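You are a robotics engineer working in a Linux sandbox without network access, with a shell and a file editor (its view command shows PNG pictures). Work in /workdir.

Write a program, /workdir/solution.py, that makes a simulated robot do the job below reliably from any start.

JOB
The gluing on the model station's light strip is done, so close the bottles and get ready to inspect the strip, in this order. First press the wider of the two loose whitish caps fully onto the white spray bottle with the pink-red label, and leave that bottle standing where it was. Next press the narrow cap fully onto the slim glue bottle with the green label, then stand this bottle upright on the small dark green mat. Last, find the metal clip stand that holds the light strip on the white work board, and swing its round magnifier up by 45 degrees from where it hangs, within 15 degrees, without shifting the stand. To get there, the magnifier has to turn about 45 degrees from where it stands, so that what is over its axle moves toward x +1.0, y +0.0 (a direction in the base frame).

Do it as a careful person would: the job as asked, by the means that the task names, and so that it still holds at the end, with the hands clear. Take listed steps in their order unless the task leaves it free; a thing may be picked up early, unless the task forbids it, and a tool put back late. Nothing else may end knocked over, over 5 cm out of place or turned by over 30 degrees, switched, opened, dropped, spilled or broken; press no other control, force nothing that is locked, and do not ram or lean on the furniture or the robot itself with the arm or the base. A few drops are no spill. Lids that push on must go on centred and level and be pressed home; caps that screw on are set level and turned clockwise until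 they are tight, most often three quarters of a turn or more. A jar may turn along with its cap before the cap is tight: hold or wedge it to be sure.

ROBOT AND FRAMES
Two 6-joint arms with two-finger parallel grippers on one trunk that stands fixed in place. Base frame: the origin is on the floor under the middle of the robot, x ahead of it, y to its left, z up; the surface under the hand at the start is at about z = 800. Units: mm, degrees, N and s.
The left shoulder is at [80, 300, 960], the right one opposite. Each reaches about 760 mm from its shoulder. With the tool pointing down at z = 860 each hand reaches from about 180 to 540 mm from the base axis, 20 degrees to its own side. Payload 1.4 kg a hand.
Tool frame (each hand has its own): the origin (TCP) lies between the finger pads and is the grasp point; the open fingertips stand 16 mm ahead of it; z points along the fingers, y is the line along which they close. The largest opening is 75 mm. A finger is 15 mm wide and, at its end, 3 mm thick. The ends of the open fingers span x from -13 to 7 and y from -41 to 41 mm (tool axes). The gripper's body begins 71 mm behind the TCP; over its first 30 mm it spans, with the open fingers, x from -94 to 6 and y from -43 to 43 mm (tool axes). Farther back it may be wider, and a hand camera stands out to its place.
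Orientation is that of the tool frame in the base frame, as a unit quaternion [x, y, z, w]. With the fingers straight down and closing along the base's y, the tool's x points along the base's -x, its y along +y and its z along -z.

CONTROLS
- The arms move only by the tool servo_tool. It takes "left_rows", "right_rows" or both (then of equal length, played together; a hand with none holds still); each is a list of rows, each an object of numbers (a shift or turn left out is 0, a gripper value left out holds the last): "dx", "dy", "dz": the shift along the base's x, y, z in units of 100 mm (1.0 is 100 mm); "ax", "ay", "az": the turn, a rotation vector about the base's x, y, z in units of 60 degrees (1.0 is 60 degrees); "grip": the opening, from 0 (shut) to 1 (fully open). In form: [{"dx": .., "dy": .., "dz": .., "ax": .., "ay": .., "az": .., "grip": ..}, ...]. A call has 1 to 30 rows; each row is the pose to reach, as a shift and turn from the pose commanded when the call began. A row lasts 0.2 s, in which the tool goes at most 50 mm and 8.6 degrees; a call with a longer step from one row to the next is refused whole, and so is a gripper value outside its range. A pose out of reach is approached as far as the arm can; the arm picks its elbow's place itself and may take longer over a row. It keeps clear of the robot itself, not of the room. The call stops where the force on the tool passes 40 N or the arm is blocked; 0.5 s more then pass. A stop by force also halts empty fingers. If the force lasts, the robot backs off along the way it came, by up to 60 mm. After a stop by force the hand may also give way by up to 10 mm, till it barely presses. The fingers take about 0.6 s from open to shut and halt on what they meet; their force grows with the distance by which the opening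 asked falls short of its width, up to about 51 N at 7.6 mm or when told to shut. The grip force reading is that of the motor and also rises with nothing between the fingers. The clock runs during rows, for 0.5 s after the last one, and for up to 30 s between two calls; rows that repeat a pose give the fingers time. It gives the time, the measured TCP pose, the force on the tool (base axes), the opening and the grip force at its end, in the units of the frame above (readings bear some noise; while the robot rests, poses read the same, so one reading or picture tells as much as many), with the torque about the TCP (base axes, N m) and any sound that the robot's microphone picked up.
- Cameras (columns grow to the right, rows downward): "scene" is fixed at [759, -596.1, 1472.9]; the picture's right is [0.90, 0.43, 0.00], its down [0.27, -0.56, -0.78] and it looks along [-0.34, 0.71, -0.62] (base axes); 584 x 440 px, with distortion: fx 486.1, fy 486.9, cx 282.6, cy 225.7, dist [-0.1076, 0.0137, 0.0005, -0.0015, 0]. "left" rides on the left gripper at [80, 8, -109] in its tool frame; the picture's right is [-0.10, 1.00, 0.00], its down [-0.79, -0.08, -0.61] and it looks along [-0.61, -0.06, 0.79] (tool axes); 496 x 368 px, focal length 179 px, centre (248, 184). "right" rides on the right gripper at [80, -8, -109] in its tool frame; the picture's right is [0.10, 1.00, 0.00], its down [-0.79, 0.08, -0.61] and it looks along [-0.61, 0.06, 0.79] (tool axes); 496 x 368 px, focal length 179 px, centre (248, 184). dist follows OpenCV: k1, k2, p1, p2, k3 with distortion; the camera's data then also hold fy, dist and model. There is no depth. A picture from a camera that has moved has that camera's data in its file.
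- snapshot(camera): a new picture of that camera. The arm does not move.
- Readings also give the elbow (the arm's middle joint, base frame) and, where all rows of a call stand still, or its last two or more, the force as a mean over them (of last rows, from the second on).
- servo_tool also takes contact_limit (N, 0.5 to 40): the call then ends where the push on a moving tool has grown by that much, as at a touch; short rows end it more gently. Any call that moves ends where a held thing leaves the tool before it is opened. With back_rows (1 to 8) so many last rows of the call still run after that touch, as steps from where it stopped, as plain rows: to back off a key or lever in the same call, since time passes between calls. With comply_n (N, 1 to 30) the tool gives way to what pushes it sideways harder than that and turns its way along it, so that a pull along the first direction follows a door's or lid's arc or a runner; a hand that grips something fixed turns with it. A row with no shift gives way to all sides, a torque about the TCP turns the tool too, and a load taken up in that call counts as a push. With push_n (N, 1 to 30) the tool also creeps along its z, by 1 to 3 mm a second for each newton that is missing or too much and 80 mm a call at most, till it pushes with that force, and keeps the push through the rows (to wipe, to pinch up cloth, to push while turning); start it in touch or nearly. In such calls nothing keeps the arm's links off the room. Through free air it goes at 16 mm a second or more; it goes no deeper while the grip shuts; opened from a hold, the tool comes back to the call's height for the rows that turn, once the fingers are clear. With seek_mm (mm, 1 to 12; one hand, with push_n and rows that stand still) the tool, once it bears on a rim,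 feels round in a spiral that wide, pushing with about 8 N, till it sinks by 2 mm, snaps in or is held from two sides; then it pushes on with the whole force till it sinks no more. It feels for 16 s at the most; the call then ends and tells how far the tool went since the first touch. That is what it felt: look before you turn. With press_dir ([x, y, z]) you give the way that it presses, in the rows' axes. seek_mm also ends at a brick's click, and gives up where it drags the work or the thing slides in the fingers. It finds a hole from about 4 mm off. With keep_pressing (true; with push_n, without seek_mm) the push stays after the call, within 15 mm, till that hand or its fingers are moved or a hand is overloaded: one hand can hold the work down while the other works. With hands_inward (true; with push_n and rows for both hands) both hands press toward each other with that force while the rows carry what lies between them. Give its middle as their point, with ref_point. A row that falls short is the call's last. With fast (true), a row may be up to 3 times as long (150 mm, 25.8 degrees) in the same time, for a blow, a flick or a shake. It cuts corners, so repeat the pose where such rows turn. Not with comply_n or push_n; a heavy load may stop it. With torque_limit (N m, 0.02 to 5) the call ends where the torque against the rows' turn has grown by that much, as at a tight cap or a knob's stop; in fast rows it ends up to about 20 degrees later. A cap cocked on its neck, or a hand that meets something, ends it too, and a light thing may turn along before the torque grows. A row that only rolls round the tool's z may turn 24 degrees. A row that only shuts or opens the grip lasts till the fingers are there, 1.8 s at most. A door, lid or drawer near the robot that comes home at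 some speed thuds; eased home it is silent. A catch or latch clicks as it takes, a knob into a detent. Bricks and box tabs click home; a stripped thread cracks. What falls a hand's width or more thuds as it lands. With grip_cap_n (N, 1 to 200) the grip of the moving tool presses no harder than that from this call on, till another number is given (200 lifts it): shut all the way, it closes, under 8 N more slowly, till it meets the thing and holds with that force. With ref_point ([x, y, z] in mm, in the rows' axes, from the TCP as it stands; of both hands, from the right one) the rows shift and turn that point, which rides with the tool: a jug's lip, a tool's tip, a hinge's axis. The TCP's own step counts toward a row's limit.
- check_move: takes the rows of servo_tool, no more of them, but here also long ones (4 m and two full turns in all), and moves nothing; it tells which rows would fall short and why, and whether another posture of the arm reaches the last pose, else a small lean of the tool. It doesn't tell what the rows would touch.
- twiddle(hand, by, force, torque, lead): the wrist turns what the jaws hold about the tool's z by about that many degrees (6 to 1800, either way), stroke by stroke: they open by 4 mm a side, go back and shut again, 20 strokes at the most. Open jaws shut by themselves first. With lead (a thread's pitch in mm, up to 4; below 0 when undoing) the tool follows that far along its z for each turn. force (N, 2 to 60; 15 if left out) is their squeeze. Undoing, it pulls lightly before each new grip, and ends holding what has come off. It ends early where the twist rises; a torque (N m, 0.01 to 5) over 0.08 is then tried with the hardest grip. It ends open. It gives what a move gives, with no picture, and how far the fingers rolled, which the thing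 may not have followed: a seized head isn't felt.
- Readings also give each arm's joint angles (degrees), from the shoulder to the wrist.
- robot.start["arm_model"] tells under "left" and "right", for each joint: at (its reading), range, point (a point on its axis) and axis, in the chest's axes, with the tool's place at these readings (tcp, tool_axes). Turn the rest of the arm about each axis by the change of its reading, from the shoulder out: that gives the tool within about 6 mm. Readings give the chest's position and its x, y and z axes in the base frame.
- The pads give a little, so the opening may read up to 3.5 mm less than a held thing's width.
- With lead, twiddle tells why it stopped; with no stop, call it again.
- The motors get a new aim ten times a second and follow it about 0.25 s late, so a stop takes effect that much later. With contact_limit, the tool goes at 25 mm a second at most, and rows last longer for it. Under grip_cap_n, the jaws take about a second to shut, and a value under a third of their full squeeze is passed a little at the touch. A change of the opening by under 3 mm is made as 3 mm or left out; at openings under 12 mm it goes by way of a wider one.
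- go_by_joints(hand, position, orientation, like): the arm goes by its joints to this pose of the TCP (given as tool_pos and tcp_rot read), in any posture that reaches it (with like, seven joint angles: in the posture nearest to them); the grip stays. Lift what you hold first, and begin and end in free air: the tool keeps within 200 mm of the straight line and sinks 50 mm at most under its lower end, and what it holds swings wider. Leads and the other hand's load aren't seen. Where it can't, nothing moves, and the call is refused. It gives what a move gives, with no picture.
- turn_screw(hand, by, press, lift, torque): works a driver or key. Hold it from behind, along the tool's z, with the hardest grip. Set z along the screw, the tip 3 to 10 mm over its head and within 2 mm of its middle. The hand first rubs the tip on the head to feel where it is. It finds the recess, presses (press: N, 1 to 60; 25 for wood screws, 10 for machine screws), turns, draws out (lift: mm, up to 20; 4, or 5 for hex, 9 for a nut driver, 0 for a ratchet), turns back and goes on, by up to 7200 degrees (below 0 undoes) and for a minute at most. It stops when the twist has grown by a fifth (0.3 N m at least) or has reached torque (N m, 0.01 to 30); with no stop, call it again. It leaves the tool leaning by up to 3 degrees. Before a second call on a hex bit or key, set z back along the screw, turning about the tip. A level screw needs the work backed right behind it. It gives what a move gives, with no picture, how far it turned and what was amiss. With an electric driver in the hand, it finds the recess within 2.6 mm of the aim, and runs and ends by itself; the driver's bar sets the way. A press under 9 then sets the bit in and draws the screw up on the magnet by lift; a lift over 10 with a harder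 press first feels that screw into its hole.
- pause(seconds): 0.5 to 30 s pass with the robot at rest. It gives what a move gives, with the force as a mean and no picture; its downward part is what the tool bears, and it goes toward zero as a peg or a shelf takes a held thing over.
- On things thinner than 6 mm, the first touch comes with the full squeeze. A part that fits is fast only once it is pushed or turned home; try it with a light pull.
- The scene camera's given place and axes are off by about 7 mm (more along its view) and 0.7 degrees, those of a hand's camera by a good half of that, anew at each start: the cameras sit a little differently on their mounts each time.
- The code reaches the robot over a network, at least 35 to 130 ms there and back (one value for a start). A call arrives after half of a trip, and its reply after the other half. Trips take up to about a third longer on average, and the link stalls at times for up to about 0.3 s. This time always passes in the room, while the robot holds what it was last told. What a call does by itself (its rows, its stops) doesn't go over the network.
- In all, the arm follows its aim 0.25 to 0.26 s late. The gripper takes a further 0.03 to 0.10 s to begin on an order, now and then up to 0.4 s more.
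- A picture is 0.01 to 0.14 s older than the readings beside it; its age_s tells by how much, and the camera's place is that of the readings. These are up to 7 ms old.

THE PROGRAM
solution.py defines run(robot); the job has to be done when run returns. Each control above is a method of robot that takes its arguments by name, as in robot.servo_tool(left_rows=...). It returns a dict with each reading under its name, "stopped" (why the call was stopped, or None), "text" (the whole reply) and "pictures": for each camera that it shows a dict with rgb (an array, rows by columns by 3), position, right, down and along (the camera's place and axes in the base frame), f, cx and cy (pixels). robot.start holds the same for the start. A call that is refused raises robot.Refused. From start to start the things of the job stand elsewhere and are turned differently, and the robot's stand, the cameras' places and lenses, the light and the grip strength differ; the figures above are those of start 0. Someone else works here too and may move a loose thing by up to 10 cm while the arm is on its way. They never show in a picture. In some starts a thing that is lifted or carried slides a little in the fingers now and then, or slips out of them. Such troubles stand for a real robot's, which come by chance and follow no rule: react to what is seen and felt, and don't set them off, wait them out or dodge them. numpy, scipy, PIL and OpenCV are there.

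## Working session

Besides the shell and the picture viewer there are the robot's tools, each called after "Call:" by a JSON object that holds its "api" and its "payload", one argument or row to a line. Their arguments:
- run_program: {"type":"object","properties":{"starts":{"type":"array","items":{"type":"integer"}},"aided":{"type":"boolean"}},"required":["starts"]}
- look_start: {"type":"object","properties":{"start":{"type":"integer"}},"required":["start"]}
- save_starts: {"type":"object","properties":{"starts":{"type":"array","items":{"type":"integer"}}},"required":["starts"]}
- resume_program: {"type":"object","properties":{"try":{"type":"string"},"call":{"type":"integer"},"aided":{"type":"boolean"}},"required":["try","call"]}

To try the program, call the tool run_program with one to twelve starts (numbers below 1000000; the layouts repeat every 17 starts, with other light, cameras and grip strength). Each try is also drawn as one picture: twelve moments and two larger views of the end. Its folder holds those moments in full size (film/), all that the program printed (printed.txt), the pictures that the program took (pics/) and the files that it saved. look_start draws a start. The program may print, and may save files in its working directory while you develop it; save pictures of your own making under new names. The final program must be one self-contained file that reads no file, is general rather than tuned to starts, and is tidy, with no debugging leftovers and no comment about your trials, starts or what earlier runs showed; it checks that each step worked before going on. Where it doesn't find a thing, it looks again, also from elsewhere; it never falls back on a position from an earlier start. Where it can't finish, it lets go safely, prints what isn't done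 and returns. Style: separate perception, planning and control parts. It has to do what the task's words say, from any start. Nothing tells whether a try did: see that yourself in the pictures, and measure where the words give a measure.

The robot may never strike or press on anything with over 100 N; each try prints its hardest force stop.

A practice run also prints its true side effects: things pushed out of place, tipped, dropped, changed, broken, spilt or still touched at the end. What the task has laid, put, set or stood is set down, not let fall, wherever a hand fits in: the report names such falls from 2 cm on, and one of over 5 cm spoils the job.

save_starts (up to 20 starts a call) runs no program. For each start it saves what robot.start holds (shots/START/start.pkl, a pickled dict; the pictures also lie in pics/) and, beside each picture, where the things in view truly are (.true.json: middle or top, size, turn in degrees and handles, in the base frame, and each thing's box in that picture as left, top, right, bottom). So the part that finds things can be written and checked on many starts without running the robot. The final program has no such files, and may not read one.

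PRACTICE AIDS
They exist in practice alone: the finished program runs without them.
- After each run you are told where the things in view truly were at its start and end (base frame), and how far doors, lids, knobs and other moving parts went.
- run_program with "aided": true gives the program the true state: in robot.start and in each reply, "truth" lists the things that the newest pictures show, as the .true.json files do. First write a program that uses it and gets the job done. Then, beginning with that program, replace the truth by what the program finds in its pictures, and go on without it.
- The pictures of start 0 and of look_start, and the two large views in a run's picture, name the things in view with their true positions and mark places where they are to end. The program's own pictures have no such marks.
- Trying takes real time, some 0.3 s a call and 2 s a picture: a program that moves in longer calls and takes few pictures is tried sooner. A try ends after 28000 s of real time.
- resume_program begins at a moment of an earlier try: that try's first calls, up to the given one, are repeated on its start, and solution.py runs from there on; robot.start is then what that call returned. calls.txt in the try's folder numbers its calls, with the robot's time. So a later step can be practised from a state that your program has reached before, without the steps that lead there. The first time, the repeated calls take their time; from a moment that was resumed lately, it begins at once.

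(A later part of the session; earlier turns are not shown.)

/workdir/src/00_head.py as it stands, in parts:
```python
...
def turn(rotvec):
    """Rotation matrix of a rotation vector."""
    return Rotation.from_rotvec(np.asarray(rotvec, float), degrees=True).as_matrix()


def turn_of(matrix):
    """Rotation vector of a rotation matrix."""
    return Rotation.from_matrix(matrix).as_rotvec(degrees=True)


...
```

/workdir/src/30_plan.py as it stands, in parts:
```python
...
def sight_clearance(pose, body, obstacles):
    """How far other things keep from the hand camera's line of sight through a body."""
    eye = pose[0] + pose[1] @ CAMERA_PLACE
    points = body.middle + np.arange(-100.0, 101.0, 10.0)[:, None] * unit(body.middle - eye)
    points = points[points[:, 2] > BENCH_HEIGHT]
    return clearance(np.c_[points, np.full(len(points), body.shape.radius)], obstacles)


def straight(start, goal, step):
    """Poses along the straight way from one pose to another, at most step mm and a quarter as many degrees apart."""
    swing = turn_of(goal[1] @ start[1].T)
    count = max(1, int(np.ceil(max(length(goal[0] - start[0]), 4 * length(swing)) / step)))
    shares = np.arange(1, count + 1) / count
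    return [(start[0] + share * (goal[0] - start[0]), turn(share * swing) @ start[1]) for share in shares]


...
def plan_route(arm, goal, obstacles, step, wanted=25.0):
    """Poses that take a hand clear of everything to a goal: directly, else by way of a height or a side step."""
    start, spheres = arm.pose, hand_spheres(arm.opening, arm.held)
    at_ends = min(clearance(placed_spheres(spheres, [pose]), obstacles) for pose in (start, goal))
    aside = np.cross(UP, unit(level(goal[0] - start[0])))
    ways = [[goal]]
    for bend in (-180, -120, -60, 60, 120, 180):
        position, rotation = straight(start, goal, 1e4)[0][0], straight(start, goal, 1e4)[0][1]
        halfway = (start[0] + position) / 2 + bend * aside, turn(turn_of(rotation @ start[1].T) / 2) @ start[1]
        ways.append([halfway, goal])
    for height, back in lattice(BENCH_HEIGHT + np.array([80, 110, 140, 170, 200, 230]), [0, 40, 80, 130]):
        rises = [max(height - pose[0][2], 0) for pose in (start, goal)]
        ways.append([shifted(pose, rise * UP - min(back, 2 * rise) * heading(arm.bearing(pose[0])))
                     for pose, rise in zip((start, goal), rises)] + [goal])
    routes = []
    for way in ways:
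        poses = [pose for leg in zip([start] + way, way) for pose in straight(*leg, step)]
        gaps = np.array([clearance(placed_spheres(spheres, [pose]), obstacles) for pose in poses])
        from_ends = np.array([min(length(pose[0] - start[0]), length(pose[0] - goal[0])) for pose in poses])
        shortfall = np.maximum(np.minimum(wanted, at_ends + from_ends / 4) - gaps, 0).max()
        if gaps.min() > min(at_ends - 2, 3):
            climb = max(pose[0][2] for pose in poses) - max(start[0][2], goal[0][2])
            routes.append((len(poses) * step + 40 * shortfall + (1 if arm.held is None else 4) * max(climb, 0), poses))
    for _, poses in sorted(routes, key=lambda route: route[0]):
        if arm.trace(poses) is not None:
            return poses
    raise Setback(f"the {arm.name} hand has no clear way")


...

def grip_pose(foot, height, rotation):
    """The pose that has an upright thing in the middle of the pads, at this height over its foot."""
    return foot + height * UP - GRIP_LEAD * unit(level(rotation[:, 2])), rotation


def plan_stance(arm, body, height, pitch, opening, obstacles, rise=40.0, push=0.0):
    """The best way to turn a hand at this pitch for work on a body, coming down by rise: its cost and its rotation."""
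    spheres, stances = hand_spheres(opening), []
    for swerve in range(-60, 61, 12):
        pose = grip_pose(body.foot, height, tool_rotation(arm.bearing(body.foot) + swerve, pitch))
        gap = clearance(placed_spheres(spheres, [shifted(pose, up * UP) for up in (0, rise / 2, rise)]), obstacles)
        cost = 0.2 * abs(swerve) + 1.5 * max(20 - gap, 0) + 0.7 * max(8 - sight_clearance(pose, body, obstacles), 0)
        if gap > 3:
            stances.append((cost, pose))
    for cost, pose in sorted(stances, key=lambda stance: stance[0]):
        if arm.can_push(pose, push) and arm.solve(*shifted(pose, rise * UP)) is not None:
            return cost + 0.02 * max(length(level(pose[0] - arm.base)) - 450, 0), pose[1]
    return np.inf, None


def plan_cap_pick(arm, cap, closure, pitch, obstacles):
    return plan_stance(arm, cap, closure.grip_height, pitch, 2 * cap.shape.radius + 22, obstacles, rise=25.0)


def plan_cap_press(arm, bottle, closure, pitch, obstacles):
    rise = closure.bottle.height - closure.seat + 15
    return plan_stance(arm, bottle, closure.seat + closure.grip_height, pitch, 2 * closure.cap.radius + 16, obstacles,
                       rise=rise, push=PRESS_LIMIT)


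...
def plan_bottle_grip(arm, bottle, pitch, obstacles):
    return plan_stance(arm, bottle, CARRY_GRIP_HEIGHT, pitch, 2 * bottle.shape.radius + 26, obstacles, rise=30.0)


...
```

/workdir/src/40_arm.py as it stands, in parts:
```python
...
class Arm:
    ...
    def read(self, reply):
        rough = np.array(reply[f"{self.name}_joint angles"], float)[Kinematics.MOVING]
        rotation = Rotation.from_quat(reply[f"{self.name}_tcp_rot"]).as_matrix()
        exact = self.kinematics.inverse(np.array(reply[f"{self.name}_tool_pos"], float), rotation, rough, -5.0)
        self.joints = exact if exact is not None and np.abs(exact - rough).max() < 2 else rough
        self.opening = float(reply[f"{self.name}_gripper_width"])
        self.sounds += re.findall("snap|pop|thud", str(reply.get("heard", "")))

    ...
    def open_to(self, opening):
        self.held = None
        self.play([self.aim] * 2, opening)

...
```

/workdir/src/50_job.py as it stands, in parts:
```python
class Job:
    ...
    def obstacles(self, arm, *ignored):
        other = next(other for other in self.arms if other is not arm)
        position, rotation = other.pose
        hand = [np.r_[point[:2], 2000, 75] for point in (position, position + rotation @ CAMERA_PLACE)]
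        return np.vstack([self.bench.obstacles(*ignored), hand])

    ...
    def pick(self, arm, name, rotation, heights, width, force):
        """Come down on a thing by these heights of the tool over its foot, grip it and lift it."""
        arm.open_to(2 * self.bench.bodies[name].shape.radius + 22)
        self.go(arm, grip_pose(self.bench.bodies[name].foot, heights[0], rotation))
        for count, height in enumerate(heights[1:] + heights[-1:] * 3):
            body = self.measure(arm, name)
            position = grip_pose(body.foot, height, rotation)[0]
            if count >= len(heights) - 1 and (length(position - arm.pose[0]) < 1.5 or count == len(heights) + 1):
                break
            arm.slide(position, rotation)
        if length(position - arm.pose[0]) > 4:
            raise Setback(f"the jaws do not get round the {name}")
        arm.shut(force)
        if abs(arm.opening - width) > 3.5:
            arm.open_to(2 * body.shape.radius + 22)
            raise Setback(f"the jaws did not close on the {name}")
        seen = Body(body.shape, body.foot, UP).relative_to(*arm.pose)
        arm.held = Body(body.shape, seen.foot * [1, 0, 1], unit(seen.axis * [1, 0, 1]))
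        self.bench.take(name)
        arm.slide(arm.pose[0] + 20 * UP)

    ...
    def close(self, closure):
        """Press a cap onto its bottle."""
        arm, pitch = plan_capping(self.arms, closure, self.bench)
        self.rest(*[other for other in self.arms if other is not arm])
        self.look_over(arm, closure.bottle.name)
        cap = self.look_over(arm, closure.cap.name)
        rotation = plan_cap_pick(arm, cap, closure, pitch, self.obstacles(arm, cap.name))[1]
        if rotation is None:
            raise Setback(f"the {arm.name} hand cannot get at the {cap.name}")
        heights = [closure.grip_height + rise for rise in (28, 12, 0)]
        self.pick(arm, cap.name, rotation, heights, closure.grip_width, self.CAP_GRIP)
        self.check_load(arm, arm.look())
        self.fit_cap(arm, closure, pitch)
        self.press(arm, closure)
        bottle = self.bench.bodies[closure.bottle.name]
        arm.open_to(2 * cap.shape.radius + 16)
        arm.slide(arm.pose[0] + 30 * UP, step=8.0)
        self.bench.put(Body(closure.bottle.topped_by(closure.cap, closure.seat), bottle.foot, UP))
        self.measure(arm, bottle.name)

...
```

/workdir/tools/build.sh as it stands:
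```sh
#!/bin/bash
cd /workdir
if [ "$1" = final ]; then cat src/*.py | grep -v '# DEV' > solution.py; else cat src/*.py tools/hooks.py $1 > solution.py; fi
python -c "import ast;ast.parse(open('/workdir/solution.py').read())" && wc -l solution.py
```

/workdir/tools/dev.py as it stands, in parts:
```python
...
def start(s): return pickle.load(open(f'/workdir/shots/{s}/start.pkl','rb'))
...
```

View /workdir/view/a.png

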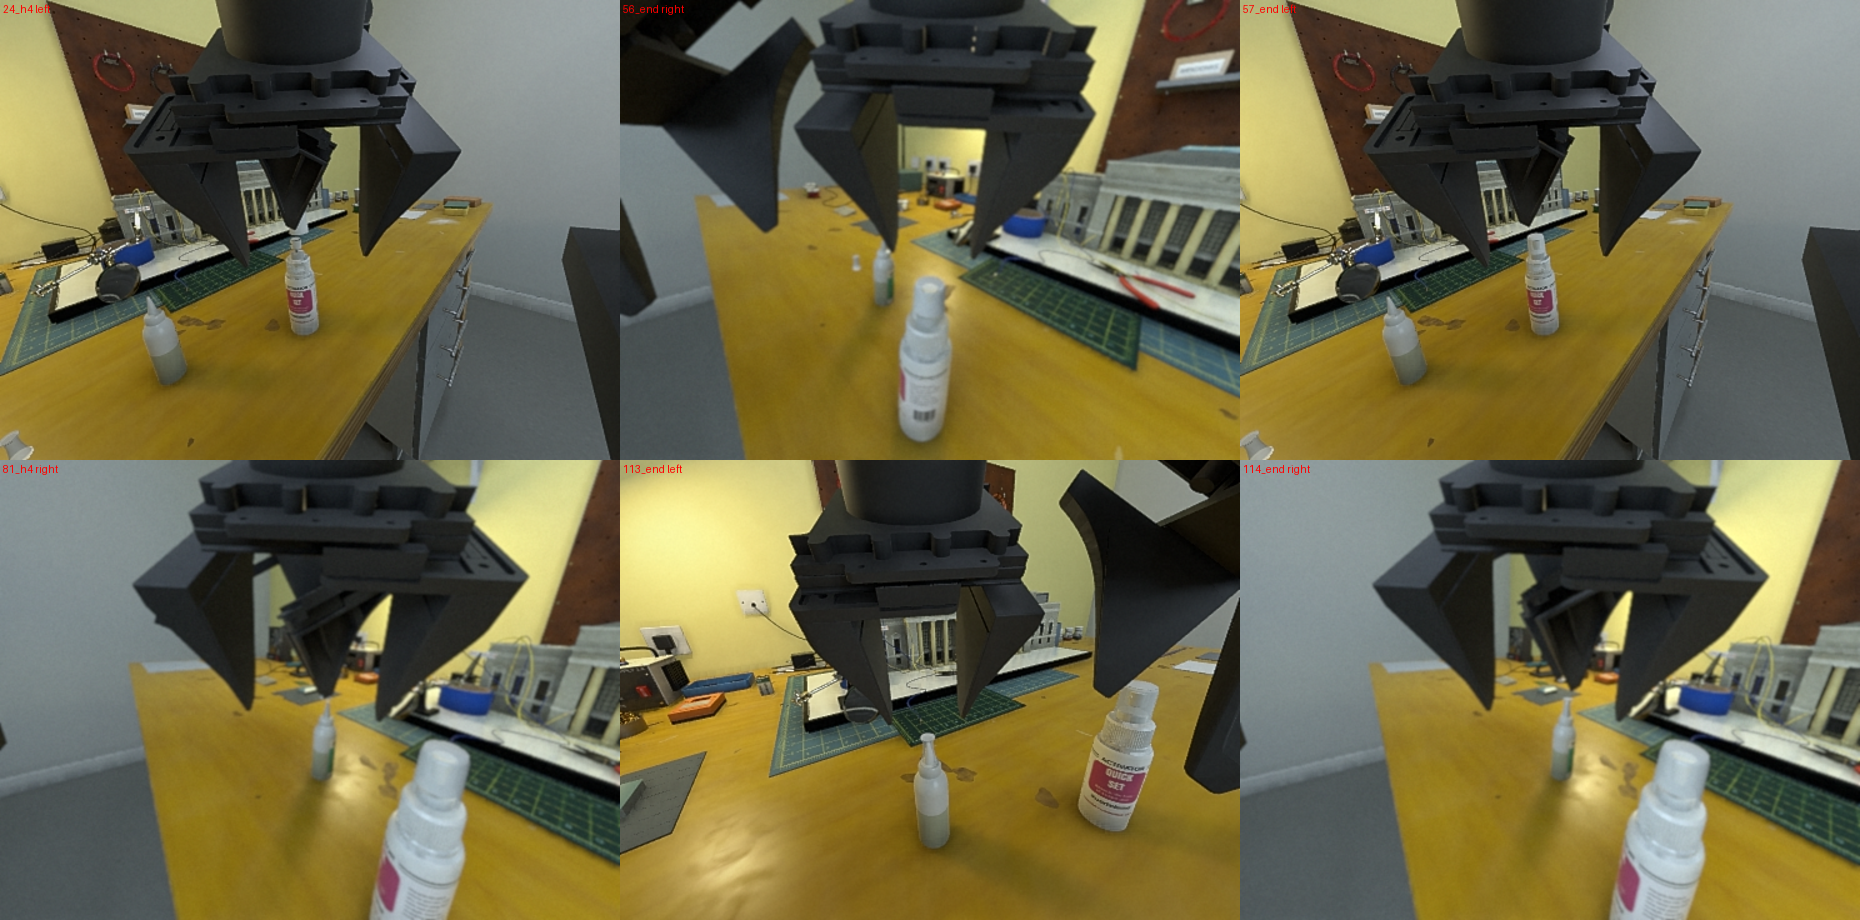

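```bash
cd /workdir && python - <<'E'
p='/workdir/src/30_plan.py'; s=open(p).read()
s=s.replace("np.full(len(points), body.shape.radius)], obstacles)","np.full(len(points), body.shape.radius)], obstacles[obstacles[:, 3] < 20])")
s=s.replace("for swerve in range(-60, 61, 12):","for swerve in range(-84, 85, 12):")
s=s.replace("def plan_stance(arm, body, height, pitch, opening, obstacles, rise=40.0, push=0.0):","def plan_stance(arm, body, height, pitch, opening, obstacles, rise, push=0.0):")
s=s.replace("pitch, 2 * cap.shape.radius + 22, obstacles, rise=25.0)","pitch, opening_for(cap.shape), obstacles, rise=28.0)")
s=s.replace("pitch, 2 * closure.cap.radius + 16, obstacles,","pitch, opening_for(closure.cap), obstacles,")
s=s.replace("pitch, 2 * bottle.shape.radius + 26, obstacles","pitch, opening_for(bottle.shape), obstacles")
s=s.replace('''def grip_pose(''','''def opening_for(shape):
    return 2 * shape.radius + (22 if shape.radius > 10 else 16)


def grip_pose(''')
s=s.replace('''        position, rotation = straight(start, goal, 1e4)[0][0], straight(start, goal, 1e4)[0][1]
        halfway = (start[0] + position) / 2 + bend * aside, turn(turn_of(rotation @ start[1].T) / 2) @ start[1]
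''','''        halfway = (start[0] + goal[0]) / 2 + bend * aside, turn(turn_of(goal[1] @ start[1].T) / 2) @ start[1]
''')
open(p,'w').write(s)
p='/workdir/src/50_job.py'; s=open(p).read()
s=s.replace("arm.open_to(2 * self.bench.bodies[name].shape.radius + 22)","arm.open_to(opening_for(self.bench.bodies[name].shape))").replace("arm.open_to(2 * body.shape.radius + 22)","arm.open_to(opening_for(body.shape))").replace("arm.open_to(2 * cap.shape.radius + 16)","arm.open_to(opening_for(cap.shape))")
open(p,'w').write(s)
E
tools/build.sh; cd tools; python t15.py
```

```text
1490 solution.py
 0 | r 30 pick 1 sw 0 press 0 sw 0| l 30 pick 0 sw 0 press 0 sw -0| l 50 grip 0 sw -0 spot 4 [0. 0. 0.]| ring 58 48 55 57 1.9s
 1 | r 30 pick 0 sw 0 press 0 sw -0| l 30 pick 0 sw -0 press 0 sw 0| l 45 grip 0 sw 0 spot 4 [0. 0. 0.]| ring 58 41 46 50 1.4s
 2 | r 30 pick 0 sw -0 press 0 sw 0| r 30 pick 15 sw -24 press 3 sw 0| l 45 grip 0 sw -0 spot 4 [0. 0. 0.]| ring 58 41 40 45 1.0s
 3 | r 30 pick 0 sw 0 press 0 sw 0| l 30 pick 0 sw 0 press 2 sw 0| r 45 grip 4 sw 0 spot 3 [0. 0. 0.]| ring 58 52 57 60 4.1s
 4 | r 30 pick 0 sw 0 press 0 sw 0| l 30 pick 5 sw -24 press 1 sw 0| r 45 grip 8 sw -24 spot 3 [0. 0. 0.]| ring 58 52 57 60 4.0s
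 5 | r 30 pick 0 sw 0 press 1 sw 0| l 30 pick 0 sw 0 press 6 sw 24| r 45 grip 1 sw 0 spot 3 [0. 0. 0.]| ring 58 41 46 50 1.1s
 6 | r 30 pick 5 sw 24 press 0 sw 0| l 30 pick 0 sw -0 press 0 sw -0| r 45 grip 4 sw 0 spot 2 [0. 0. 0.]| ring 58 41 49 51 2.3s
 7 | l 30 pick 3 sw 0 press 1 sw -0| l 30 pick 7 sw -36 press 0 sw 0| r 45 grip 3 sw 0 spot 4 [0. 0. 0.]| ring 58 48 55 57 2.6s
 8 | r 30 pick 10 sw 48 press 0 sw 0| l 30 pick 0 sw 0 press 0 sw 0| r 45 grip 1 sw 0 spot 2 [0. 0. 0.]| ring 58 41 39 44 0.8s
 9 | r 30 pick 0 sw 0 press 0 sw 0| l 25 pick 34 sw 0 press 0 sw 0| l 45 grip 0 sw -0 spot 4 [0. 0. 0.]| ring 58 41 47 50 1.2s
10 | r 30 pick 0 sw -0 press 1 sw 0| r 35 pick 3 sw 0 press 3 sw -0| r 45 grip 3 sw 0 spot 2 [0. 0. 0.]| ring 58 41 39 44 1.0s
11 | r 30 pick 0 sw 0 press 0 sw 0| l 30 pick 0 sw 0 press 0 sw 0| r 45 grip 2 sw 0 spot 4 [0. 0. 0.]| ring 58 50 55 58 2.5s
12 | r 35 pick 13 sw -12 press 0 sw 0| l 30 pick 7 sw -36 press 0 sw 0| l 45 grip 0 sw 0 spot 3 [0. 0. 0.]| ring 58 41 39 43 0.9s
13 | r 30 pick 0 sw 0 press 1 sw 0| l 30 pick 32 sw 72 press 0 sw -0| l 45 grip 0 sw -0 spot 4 [0. 0. 0.]| ring 58 41 46 50 1.3s
14 | r 30 pick 0 sw 0 press 0 sw -0| l 30 pick 19 sw -36 press 0 sw 0| r 45 grip 1 sw 0 spot 5 [0. 0. 0.]| ring 58 41 49 51 2.0s
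15 | r 30 pick 0 sw 0 press 0 sw -0| l 30 pick 14 sw -72 press 0 sw 0| r 45 grip 3 sw 0 spot 4 [0. 0. 0.]| ring 58 50 55 58 2.5s
16 | r 30 pick 0 sw 0 press 0 sw -0| l 30 pick 0 sw 0 press 1 sw 0| r 50 grip 4 sw 0 spot 3 [0. 0. 0.]| ring 58 52 57 60 3.9s
```

Call:
{"api": "run_program", "payload": {
  "starts": [0],
  "aided": true
}}

```text
start 0: the program ran to its end; ended at 147 s after 84 calls; force stops 0; side effects: activator/cap is still touched; picture: runs/012_start0/film.png
truly, at the start (base frame, mm): glue activator bottle middle [414.0, -14.0, 852.0], turned -167.0 degrees; instant glue bottle middle [475.0, 125.0, 847.0], turned 54.0 degrees; small craft mat middle [654.0, -22.0, 803.0], turned -90.0 degrees; magnifier middle [669.0, 135.0, 856.0], turned to -0.2 degrees (shut -5.0, open 95.0); glue cap middle [490.0, 230.0, 811.0], turned -90.0 degrees; spray cap middle [500.0, -110.0, 814.0], turned -90.0 degrees; activator spray button middle [414.0, -14.0, 915.0], slid to -0.0 (shut 0.0, open 5.0); notched model roof middle [670.0, 400.0, 810.0], turned -84.0 degrees; spare-clamp wing nut middle [739.0, 219.0, 863.0], turned to -0.0 degrees (shut -180.0, open 90.0); model entrance steps middle [630.0, 560.0, 806.0], turned -86.0 degrees; magnifier wing nut middle [725.0, 131.0, 886.0], turned to 0.0 degrees (shut -180.0, open 90.0); model wall panel middle [510.0, -650.0, 801.0], turned -90.0 degrees; stand cross bar middle [750.0, 147.0, 876.0], turned to -0.0 degrees (shut -60.0, open 60.0); helping-hands stand middle [750.0, 136.0, 851.0], turned -91.0 degrees; green circuit board middle [725.0, 502.0, 801.0], turned -98.0 degrees; pliers handle middle [744.0, -114.0, 828.0], turned to 34.0 degrees (shut 0.0, open 50.0)
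truly, at the end (base frame, mm): glue activator bottle middle [414.0, -14.0, 852.0], turned -167.0 degrees; instant glue bottle middle [475.0, 125.0, 847.0], turned 54.0 degrees; small craft mat middle [654.0, -22.0, 803.0], turned -90.0 degrees; magnifier middle [669.0, 135.0, 856.0], turned to -0.2 degrees (shut -5.0, open 95.0); spray cap middle [369.0, -49.0, 955.0], turned -74.0 degrees; activator spray button middle [414.0, -14.0, 915.0], slid to -0.0 (shut 0.0, open 5.0); glue cap middle [490.0, 230.0, 811.0], turned -90.0 degrees; yellow strip lead middle [765.0, -51.0, 881.0]; pliers handle middle [744.0, -114.0, 828.0], turned to 34.0 degrees (shut 0.0, open 50.0); magnifier wing nut middle [725.0, 131.0, 886.0], turned to 0.0 degrees (shut -180.0, open 90.0); blue strip lead middle [754.0, 12.0, 846.0]; notched model roof middle [670.0, 400.0, 810.0], turned -84.0 degrees; model entrance steps middle [630.0, 560.0, 806.0], turned -86.0 degrees; clip arm middle [764.0, 76.0, 921.0], turned to -0.0 degrees (shut -60.0, open 60.0); wired light strip middle [776.0, 68.0, 947.0], turned -97.0 degrees; helping-hands stand middle [750.0, 136.0, 851.0], turned -91.0 degrees
truly, parts that move: magnifier turns from -5 (shut) to 95 (open) degrees: -0.2 at the start, -0.2 to -0.2 on the way, -0.2 at the end; activator spray button slides from 0 (shut) to 5 (open) mm: -0 at the start, -0 to -0 on the way, -0 at the end; spare-clamp wing nut turns from -180 (shut) to 90 (open) degrees: -0 at the start, -0 to -0 on the way, -0 at the end; magnifier wing nut turns from -180 (shut) to 90 (open) degrees: 0 at the start, 0 to 0 on the way, 0 at the end; stand cross bar turns from -60 (shut) to 60 (open) degrees: -0 at the start, -0 to -0 on the way, -0 at the end; pliers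 handle turns from 0 (shut) to 50 (open) degrees: 34 at the start, 34 to 34 on the way, 34 at the end; clip wing nut turns from -180 (shut) to 90 (open) degrees: 0 at the start, 0 to 0 on the way, 0 at the end; clip arm turns from -60 (shut) to 60 (open) degrees: -0 at the start, -0 to -0 on the way, -0 at the end
31 While trying to cap the spray bottle: the jaws do not get round the wide cap.
56 While trying to cap the spray bottle: the jaws do not get round the wide cap.
84 While trying to cap the spray bottle: the spray bottle is not where it was seen.
84 Traceback (most recent call last):
  File "solution.py", line 1485, in run
    JOB=Job(LG); JOB.do()
                 ~~~~~~^^
  File "solution.py", line 1112, in do
    if not self.attempt(name, step):
           ~~~~~~~~~~~~^^^^^^^^^^^^
  File "solution.py", line 1123, in attempt
    self.clear_hands()
    ~~~~~~~~~~~~~~~~^^
  File "solution.py", line 1151, in clear_hands
    self.put_aside(arm)
    ~~~~~~~~~~~~~~^^^^^
  File "solution.py", line 1263, in put_aside
    raise NotImplementedError
NotImplementedError
```

```bash
cd /workdir && wc -l src/*.py tools/hooks.py; cat runs/012_start0/trace.txt | cut -c1-200
```

```text
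   73 src/00_head.py
  167 src/10_things.py
   98 src/20_view.py
  214 src/22_fit.py
   53 src/24_finger.py
   66 src/26_bench.py
  235 src/30_plan.py
  180 src/40_arm.py
  324 src/50_job.py
   80 tools/hooks.py
 1490 total
1    slide left miss [0.7 0.  0.5]
2    slide right miss [ 0.   0.1 -0.9]
3 go left [ 310.  400. 1000.] yaw 20 pitch 20 miss [1.7 1.2 0.6] rows 7 t 5.30
4 go right [ 310. -400. 1000.] yaw -20 pitch 20 miss [1.8 0.3 0.2] rows 7 t 7.30
5 mat (array([654., -24., 804.]), array([ 0., -2.,  2.]), 0.0)
7 go left [340. 200. 990.] yaw -20 pitch 20 miss [ 0.7 -1.4  1.4] rows 10 t 11.20
8    fit spray bottle [408.  -12.8 801.7] err [-6.   1.2  1.7] moved [-1.9 -0.9  1.7] tilt 3.1 q 0.79 seen 1.00 d 331 find_station/survey/look
8    fit glue bottle [465.6 126.1 797.2] err [-9.4  1.1 -2.8] moved [ 2.1 -2.7 -2.8] tilt 1.6 q 0.85 seen 1.00 d 337 find_station/survey/look
8    plumb left spray bottle tilt [0.5 3.1] off [ 0.1  2.5 -0.9]
10 go right [ 340. -200.  990.] yaw 20 pitch 20 miss [2.1 0.2 0.2] rows 10 t 16.30
11    fit spray bottle [402.8 -29.  785.4] err [-11.2 -15.  -14.6] moved [  9.9  13.9 -14.6] tilt 2.9 q 0.56 seen 1.00 d 310 find_station/survey/look
11    fit glue bottle [388.  -49.9 841.8] err [ -87.  -174.9   41.8] moved [-1.  -9.1 41.8] tilt 10.1 q 0.44 seen 1.00 d 260 find_station/survey/look
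12 go left [ 310.  400. 1000.] yaw 20 pitch 20 miss [-0.2 -0.7 -0.5] rows 10 t 20.50
13 go right [ 310. -400. 1000.] yaw -20 pitch 20 miss [-1.1  0.5 -1. ] rows 10 t 23.10
13 located spray bottle [402.8 -24.9 800. ] err [-11.2 -10.9   0. ] support 1.10
13 located glue bottle [467.2 134.4 800. ] err [-7.8  9.4  0. ] support 0.96
13 located wide cap [ 482.4 -120.5  800. ] err [-17.6 -10.5   0. ] support 1.14
13 located narrow cap [483.  238.9 800. ] err [-7.   8.9 -0. ] support 0.97
13 missing set()
14 go left [538.3 167.9 965. ] yaw -15 pitch 30 miss [-1.8  2.2  0.1] rows 14 t 34.00
15    ring [652.9 150.1 854.9] err [-16.1  15.1  -1.1] score 0.56
15 plan capping right 30
16 go left [ 310.  400. 1000.] yaw 20 pitch 20 miss [-1.5 -0.7  0.6] rows 14 t 38.00
17 go right [363.8 -56.2 965. ] yaw 39 pitch 30 miss [ 2.5 -0.3  0.1] rows 15 t 41.70
18    fit spray bottle [409.4 -30.6 792.6] err [ -4.6 -16.6  -7.4] moved [ 5.4  3.4 -7.4] tilt 1.4 q 0.64 seen 1.00 d 214 close/look_over/look
18    fit glue bottle [470.4 108.5 781.5] err [ -4.6 -16.5 -18.5] moved [  1.1   0.5 -18.5] tilt 1.1 q 0.59 seen 1.00 d 351 close/look_over/look
18    fit wide cap [ 496.3 -125.5  789.6] err [ -3.7 -15.5 -10.4] moved [ 11.2   0.4 -10.4] tilt 0.9 q 0.76 seen 1.00 d 231 close/look_over/look
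18    plumb right spray bottle tilt [0.8 1.2] off [-1.2 -0.4  0.2]
19 go right [ 454.9 -137.4  965. ] yaw 22 pitch 30 miss [-2.1 -1.6  0. ] rows 7 t 43.90
20    fit spray bottle [415.5 -20.6 792.2] err [ 1.5 -6.6 -7.8] moved [ 1.3  8.1 -7.8] tilt 2.0 q 0.75 seen 1.00 d 186 close/look_over/look
20    fit wide cap [ 499.7 -117.9  791.3] err [-0.3 -7.9 -8.7] moved [ 5.7  3.3 -8.7] tilt 0.3 q 0.83 seen 1.00 d 233 close/look_over/look
20    fit narrow cap [486.1 202.  792.3] err [ -3.9 -28.   -7.7] moved [ -5.8 -21.3  -7.7] tilt 0.3 q 0.81 seen 0.73 d 352 close/look_over/look
20    plumb right spray bottle tilt [1.9 0.7] off [-2.9 -0.2  0.2]
22 go right [ 507.2 -115.6  848.4] yaw 22 pitch 30 miss [-0.3  1.   2.3] rows 7 t 47.30
23    fit wide cap [ 514.  -107.5  792.7] err [14.   2.5 -7.3] moved [ 3.   6.6 -2.7] tilt 0.4 q 0.90 seen 1.00 d 150 close/pick/measure/look
24    slide right miss [2.7 0.4 3.8]
25    fit wide cap [ 514.  -106.6  793.3] err [14.   3.4 -6.7] moved [0.1 0.9 0.6] tilt 0.4 q 0.90 seen 1.00 d 136 close/pick/measure/look
26    slide right miss [-1.4 -0.2  0.5]
27    fit wide cap [ 514.2 -106.4  793.3] err [14.2  3.6 -6.7] moved [ 0.2  0.1 -0. ] tilt 0.4 q 0.87 seen 1.00 d 134 close/pick/measure/look
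28    slide right miss [-0.9 -0.9  0.2]
29    fit wide cap [ 515.3 -106.8  793. ] err [15.3  3.2 -7. ] moved [ 1.1 -0.3 -0.3] tilt 0.4 q 0.87 seen 1.00 d 135 close/pick/measure/look
30    slide right miss [3.7 0.8 1.4]
31    fit wide cap [ 515.2 -107.7  793. ] err [15.2  2.3 -7. ] moved [-0.  -0.9  0. ] tilt 0.4 q 0.86 seen 1.00 d 129 close/pick/measure/look
31 PRINT While trying to cap the spray bottle: the jaws do not get round the wide cap.
32 go right [ 310. -400. 1000.] yaw -20 pitch 20 miss [ 0.2 -0.2 -1.3] rows 17 t 57.00
35 go left [450. 230. 990.] yaw -45 pitch 30 miss [-1.4  0.6  0.3] rows 12 t 61.10
36    fit spray bottle [413.2  -1.  793. ] err [-0.8 13.  -7. ] moved [  1.5 -12.7  -7. ] tilt 1.9 q 0.82 seen 1.00 d 329 survey/look
36    fit glue bottle [471.8 139.6 794.6] err [-3.2 14.6 -5.4] moved [ 2.  -4.3 -5.4] tilt 1.2 q 0.86 seen 1.00 d 272 survey/look
36    plumb left glue bottle tilt [ 0.9 -0.8] off [-0.4  2.  -1.4]
38 go right [ 450. -230.  990.] yaw 45 pitch 30 miss [-1.2 -1.3 -1.3] rows 12 t 66.80
39    fit spray bottle [422.9 -21.7 796.5] err [ 8.9 -7.7 -3.5] moved [ 1.3  6.8 -3.5] tilt 2.4 q 0.78 seen 1.00 d 304 survey/look
39    fit glue bottle [415.9 -43.8 810.6] err [ -59.1 -168.8   10.6] moved [  0.7 -14.1  10.6] tilt 4.4 q 0.31 seen 1.00 d 287 survey/look
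39    plumb right spray bottle tilt [ 0.5 -2.3] off [-3.1 -1.1 -1.5]
40 go left [ 310.  400. 1000.] yaw 20 pitch 20 miss [-0.8 -1.7  0.4] rows 13 t 71.50
41 go right [ 310. -400. 1000.] yaw -20 pitch 20 miss [-3.7  0.6 -0.5] rows 13 t 74.80
41 located spray bottle [412.7  -9.9 800. ] err [-1.3  4.1 -0. ] support 1.52
41 located glue bottle [470.6 127.5 800. ] err [-4.4  2.5  0. ] support 1.38
41 located wide cap [ 497.1 -104.9  800. ] err [-2.9  5.1  0. ] support 1.57
41 located narrow cap [487. 237. 800.] err [-3.  7. -0.] support 1.23
41 missing set()
41 plan capping right 30
42 go right [374.1 -41.7 965. ] yaw 39 pitch 30 miss [ 0.3 -0.   1.3] rows 16 t 86.10
43    fit spray bottle [422.8 -14.4 801.6] err [ 8.8 -0.4  1.6] moved [-0.3 -0.6  1.6] tilt 2.5 q 0.70 seen 1.00 d 212 close/look_over/look
43    fit glue bottle [481.5 127.8 796.3] err [ 6.5  2.8 -3.7] moved [ 8.8  8.7 -3.7] tilt 3.0 q 0.56 seen 1.00 d 349 close/look_over/look
43    fit wide cap [ 513.4 -106.2  797. ] err [13.4  3.8 -3. ] moved [ 2.5  0.1 -3. ] tilt 0.1 q 0.82 seen 1.00 d 237 close/look_over/look
43    plumb right spray bottle tilt [-2.2 -1.2] off [-2.7 -1.7 -2.3]
44 go right [ 465.6 -124.   965. ] yaw 23 pitch 30 miss [-1.8 -1.5 -0.3] rows 7 t 88.30
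45    fit spray bottle [419.3 -17.3 795.6] err [ 5.3 -3.3 -4.4] moved [ 1.3  4.4 -4.4] tilt 0.5 q 0.76 seen 1.00 d 176 close/look_over/look
45    fit glue bottle [473.  116.2 795.8] err [-2.  -8.8 -4.2] moved [ 2.8  6.2 -4.2] tilt 1.4 q 0.74 seen 0.53 d 280 close/look_over/look
45    fit wide cap [ 508.6 -109.7  794.7] err [ 8.6  0.3 -5.3] moved [ 4.2  1.4 -5.3] tilt 0.5 q 0.89 seen 1.00 d 228 close/look_over/look
45    fit narrow cap [478.  206.8 800.5] err [-12.  -23.2   0.5] moved [-0.2 -4.   0.5] tilt 0.3 q 0.80 seen 0.94 d 335 close/look_over/look
45    plumb right spray bottle tilt [0.4 0.2] off [-3.  -1.4 -1.9]
47 go right [ 507.  -111.7  848.2] yaw 23 pitch 30 miss [ 0.7 -0.7 -1. ] rows 7 t 91.80
48    fit wide cap [ 514.3 -106.9  793.4] err [14.3  3.1 -6.6] moved [ 3.6  3.2 -1.8] tilt 0.4 q 0.87 seen 1.00 d 148 close/pick/measure/look
49    slide right miss [2.4 0.7 2.2]
50    fit wide cap [ 514.1 -104.5  793.1] err [14.1  5.5 -6.9] moved [-0.2  2.4 -0.3] tilt 0.5 q 0.85 seen 1.00 d 137 close/pick/measure/look
51    slide right miss [ 0.5 -2.3  0.6]
52    fit wide cap [ 513.9 -104.3  793.5] err [13.9  5.7 -6.5] moved [-0.2  0.2  0.4] tilt 0.4 q 0.87 seen 1.00 d 133 close/pick/measure/look
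53    slide right miss [-0.1 -2.  -0.5]
54    fit wide cap [ 514.  -104.3  793.5] err [14.   5.7 -6.5] moved [ 0.1 -0.  -0. ] tilt 0.5 q 0.85 seen 1.00 d 134 close/pick/measure/look
55    slide right miss [3.9 1.4 2.5]
56    fit wide cap [ 514.1 -105.2  793.7] err [14.1  4.8 -6.3] moved [ 0.2 -0.8  0.3] tilt 0.4 q 0.89 seen 1.00 d 129 close/pick/measure/look
56 PRINT While trying to cap the spray bottle: the jaws do not get round the wide cap.
57 go right [ 310. -400. 1000.] yaw -20 pitch 20 miss [-2.1 -0.2 -0.3] rows 17 t 101.30
60 go left [290. 140. 990.] yaw -30 pitch 10 miss [-1.8  1.6  0.4] rows 12 t 105.50
61    fit spray bottle [413.6  -1.1 798.4] err [-0.4 12.9 -1.6] moved [ 2.8 -1.1 -1.6] tilt 0.7 q 0.80 seen 1.00 d 361 survey/look
61    fit glue bottle [449.  -48.7 803.9] err [ -26.  -173.7    3.9] moved [-13.7   6.4   3.9] tilt 6.8 q 0.37 seen 1.00 d 409 survey/look
61    plumb left spray bottle tilt [-0.7 -0.1] off [-0.4  1.5 -2. ]
63 go right [ 290. -140.  990.] yaw 30 pitch 10 miss [-1.6  0.5 -0.3] rows 12 t 111.20
64    fit spray bottle [416.7 -12.2 797.5] err [ 2.7  1.8 -2.5] moved [ 2.2  2.3 -2.5] tilt 0.1 q 0.63 seen 1.00 d 345 survey/look
64    fit glue bottle [400.8 -29.9 849.1] err [ -74.2 -154.9   49.1] moved [-49.2 -48.5  49.1] tilt 9.8 q 0.42 seen 1.00 d 297 survey/look
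64    plumb right spray bottle tilt [0.1 0.1] off [-3.  -1.4 -1.9]
65 go left [ 310.  400. 1000.] yaw 20 pitch 20 miss [2.8 1.3 1.3] rows 12 t 115.80
66 go right [ 310. -400. 1000.] yaw -20 pitch 20 miss [ 2.6 -1.1 -1.1] rows 12 t 118.90
66 located spray bottle [409.8 -10.5 800. ] err [-4.2  3.5  0. ] support 1.50
66 located glue bottle [468.1 126.5 800. ] err [-6.9  1.5 -0. ] support 0.47
66 located wide cap [ 495. -107.  800.] err [-5.  3. -0.] support 1.08
66 located narrow cap [485.3 233.  800. ] err [-4.7  3.   0. ] support 0.96
66 missing set()
66 plan capping right 30
67 go right [371.3 -42.4 965. ] yaw 40 pitch 30 miss [ 0.9  1.1 -0.7] rows 16 t 130.00
68    fit spray bottle [423.6 -12.8 798.8] err [ 9.6  1.2 -1.2] moved [ 0.8  0.3 -1.2] tilt 0.7 q 0.69 seen 1.00 d 217 close/look_over/look
68    fit glue bottle [478.6 129.3 796. ] err [ 3.6  4.3 -4. ] moved [ 4.2  6.9 -4. ] tilt 2.4 q 0.61 seen 1.00 d 349 close/look_over/look
68    fit wide cap [ 514.  -104.8  796.5] err [14.   5.2 -3.5] moved [ 3.9  0.9 -3.5] tilt 0.2 q 0.81 seen 1.00 d 238 close/look_over/look
68    plumb right spray bottle tilt [-0.7 -0. ] off [-3.  -1.5 -1.6]
69 go right [ 467.1 -124.5  965. ] yaw 23 pitch 30 miss [ 0.2 -1.6  0.2] rows 7 t 132.20
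70    fit spray bottle [422.1 -15.6 795.6] err [ 8.1 -1.6 -4.4] moved [ 1.7  4.6 -4.4] tilt 0.4 q 0.76 seen 1.00 d 175 close/look_over/look
70    fit glue bottle [478.3 119.8 795.2] err [ 3.3 -5.2 -4.8] moved [ 4.8  9.6 -4.8] tilt 1.0 q 0.74 seen 0.62 d 282 close/look_over/look
70    fit wide cap [ 511.1 -108.8  793.8] err [11.1  1.2 -6.2] moved [ 3.7  1.5 -6.2] tilt 0.4 q 0.82 seen 1.00 d 228 close/look_over/look
70    fit narrow cap [483.4 206.3 802.4] err [ -6.6 -23.7   2.4] moved [-1.9 -5.4  2.4] tilt 0.2 q 0.77 seen 0.88 d 334 close/look_over/look
70    plumb right spray bottle tilt [0.3 0.1] off [-3.2 -1.4 -1.6]
72 go right [ 508.7 -110.1  847.2] yaw 23 pitch 30 miss [ 0.3 -0.3 -0.3] rows 7 t 135.70
73    fit wide cap [ 514.9 -106.5  793.5] err [14.9  3.5 -6.5] moved [ 2.5  2.1 -0.7] tilt 0.3 q 0.84 seen 1.00 d 146 close/pick/measure/look
74    slide right miss [-0.6  0.8 -0.1]
75    fit wide cap [ 514.4 -104.2  794. ] err [14.4  5.8 -6. ] moved [-0.5  2.3  0.6] tilt 0.3 q 0.87 seen 1.00 d 138 close/pick/measure/look
76    slide right miss [-0.8 -1.3 -1.4]
77    fit wide cap [ 514.5 -103.6  793.6] err [14.5  6.4 -6.4] moved [ 0.1  0.6 -0.4] tilt 0.4 q 0.88 seen 1.00 d 134 close/pick/measure/look
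78    slide right miss [-0.8  0.2 -0.6]
79    fit wide cap [ 514.6 -103.6  793.5] err [14.6  6.4 -6.5] moved [ 0.1 -0.1 -0.1] tilt 0.4 q 0.85 seen 1.00 d 133 close/pick/measure/look
80 shut right w 19.40 f 19.10
81    slide right miss [-0.2 -1.6 -3.7] wide cap [ 513.9 -104.5  809.8] w 19.40 ([498.0, -109.0, 830.0], 1)
82    fit wide cap [ 513.8 -104.8  810.2] err [15.8  4.2 -5.8] moved [-0.1 -0.3  0.4] tilt 1.0 q 0.90 seen 0.61 d 132 close/look
83 go right [384.1 -46.1 965. ] yaw 38 pitch 30 miss [-2.5 -0.7 -3.4] rows 15 t 147.30
84    fit spray bottle [424.1 -12.1 798.2] err [10.1  1.9 -1.8] moved [ 0.6  0.5 -1.8] tilt 0.5 q 0.54 seen 1.00 d 216 close/fit_cap/look_over/look
84    fit spray bottle [424.1 -12.1 798.2] err [10.1  1.9 -1.8] moved [ 0.6  0.5 -1.8] tilt 0.5 q 0.54 seen 1.00 d 216 close/fit_cap/look_over/look
84    fit spray bottle [455.4  19.9 815.1] err [41.4 33.9 15.1] moved [-19.7 -16.5  15.1] tilt 7.3 q 0.26 seen 0.96 d 243 close/fit_cap/look_over/look
84    fit spray bottle [424.  -12.3 798.4] err [10.   1.7 -1.6] moved [-23.3 -21.6  -1.6] tilt 0.9 q 0.54 seen 1.00 d 216 close/fit_cap/look_over/look
84    fit glue bottle [480.9 131.  794.9] err [ 5.9  6.  -5.1] moved [ 5.4  6.7 -5.1] tilt 1.1 q 0.54 seen 1.00 d 349 close/fit_cap/look_over/look
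84    fit glue bottle [480.9 131.  794.9] err [ 5.9  6.  -5.1] moved [ 5.4  6.7 -5.1] tilt 1.1 q 0.54 seen 1.00 d 349 close/fit_cap/look_over/look
84    fit glue bottle [482.2 133.4 792.7] err [ 7.2  8.4 -7.3] moved [-11.1 -14.   -7.3] tilt 2.9 q 0.53 seen 1.00 d 354 close/fit_cap/look_over/look
84    fit glue bottle [507.1 170.5 780.1] err [ 32.1  45.5 -19.9] moved [  4.7  12.8 -19.9] tilt 6.8 q 0.61 seen 1.00 d 393 close/fit_cap/look_over/look
84    fit narrow cap [481.4 214.7 805.3] err [ -8.6 -15.3   5.3] moved [-5.9 -9.5  5.3] tilt 0.2 q 0.74 seen 1.00 d 411 close/fit_cap/look_over/look
84    plumb right glue bottle tilt [-1.5 -6.7] off [-3.1 -1.2 -1.9]
84 PRINT While trying to cap the spray bottle: the spray bottle is not where it was seen.
84 PRINT Traceback (most recent call last):
  File "solution.py", line 1485, in run
    JOB=Job(LG); JOB.do()
                 ~~~~~~^^
  File "solution.py", line 1112, in do
    if not self.attempt(name, step):
           ~~~~~~~~~~~~^^^^^^^^^^^^
  File "solution.py", line 1123, in attempt
    self.clear_hands()
    ~~~~~~~~~~~~~~~~^^
  File "solution.py", line 1151, in clear_hands
    self.put_aside(arm)
    ~~~~~~~~~~~~~~^^^^^
  File "solution.py", line 1263, in put_aside
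    raise NotImplementedError
NotImplementedError

84 cpu 35.71 time None
```

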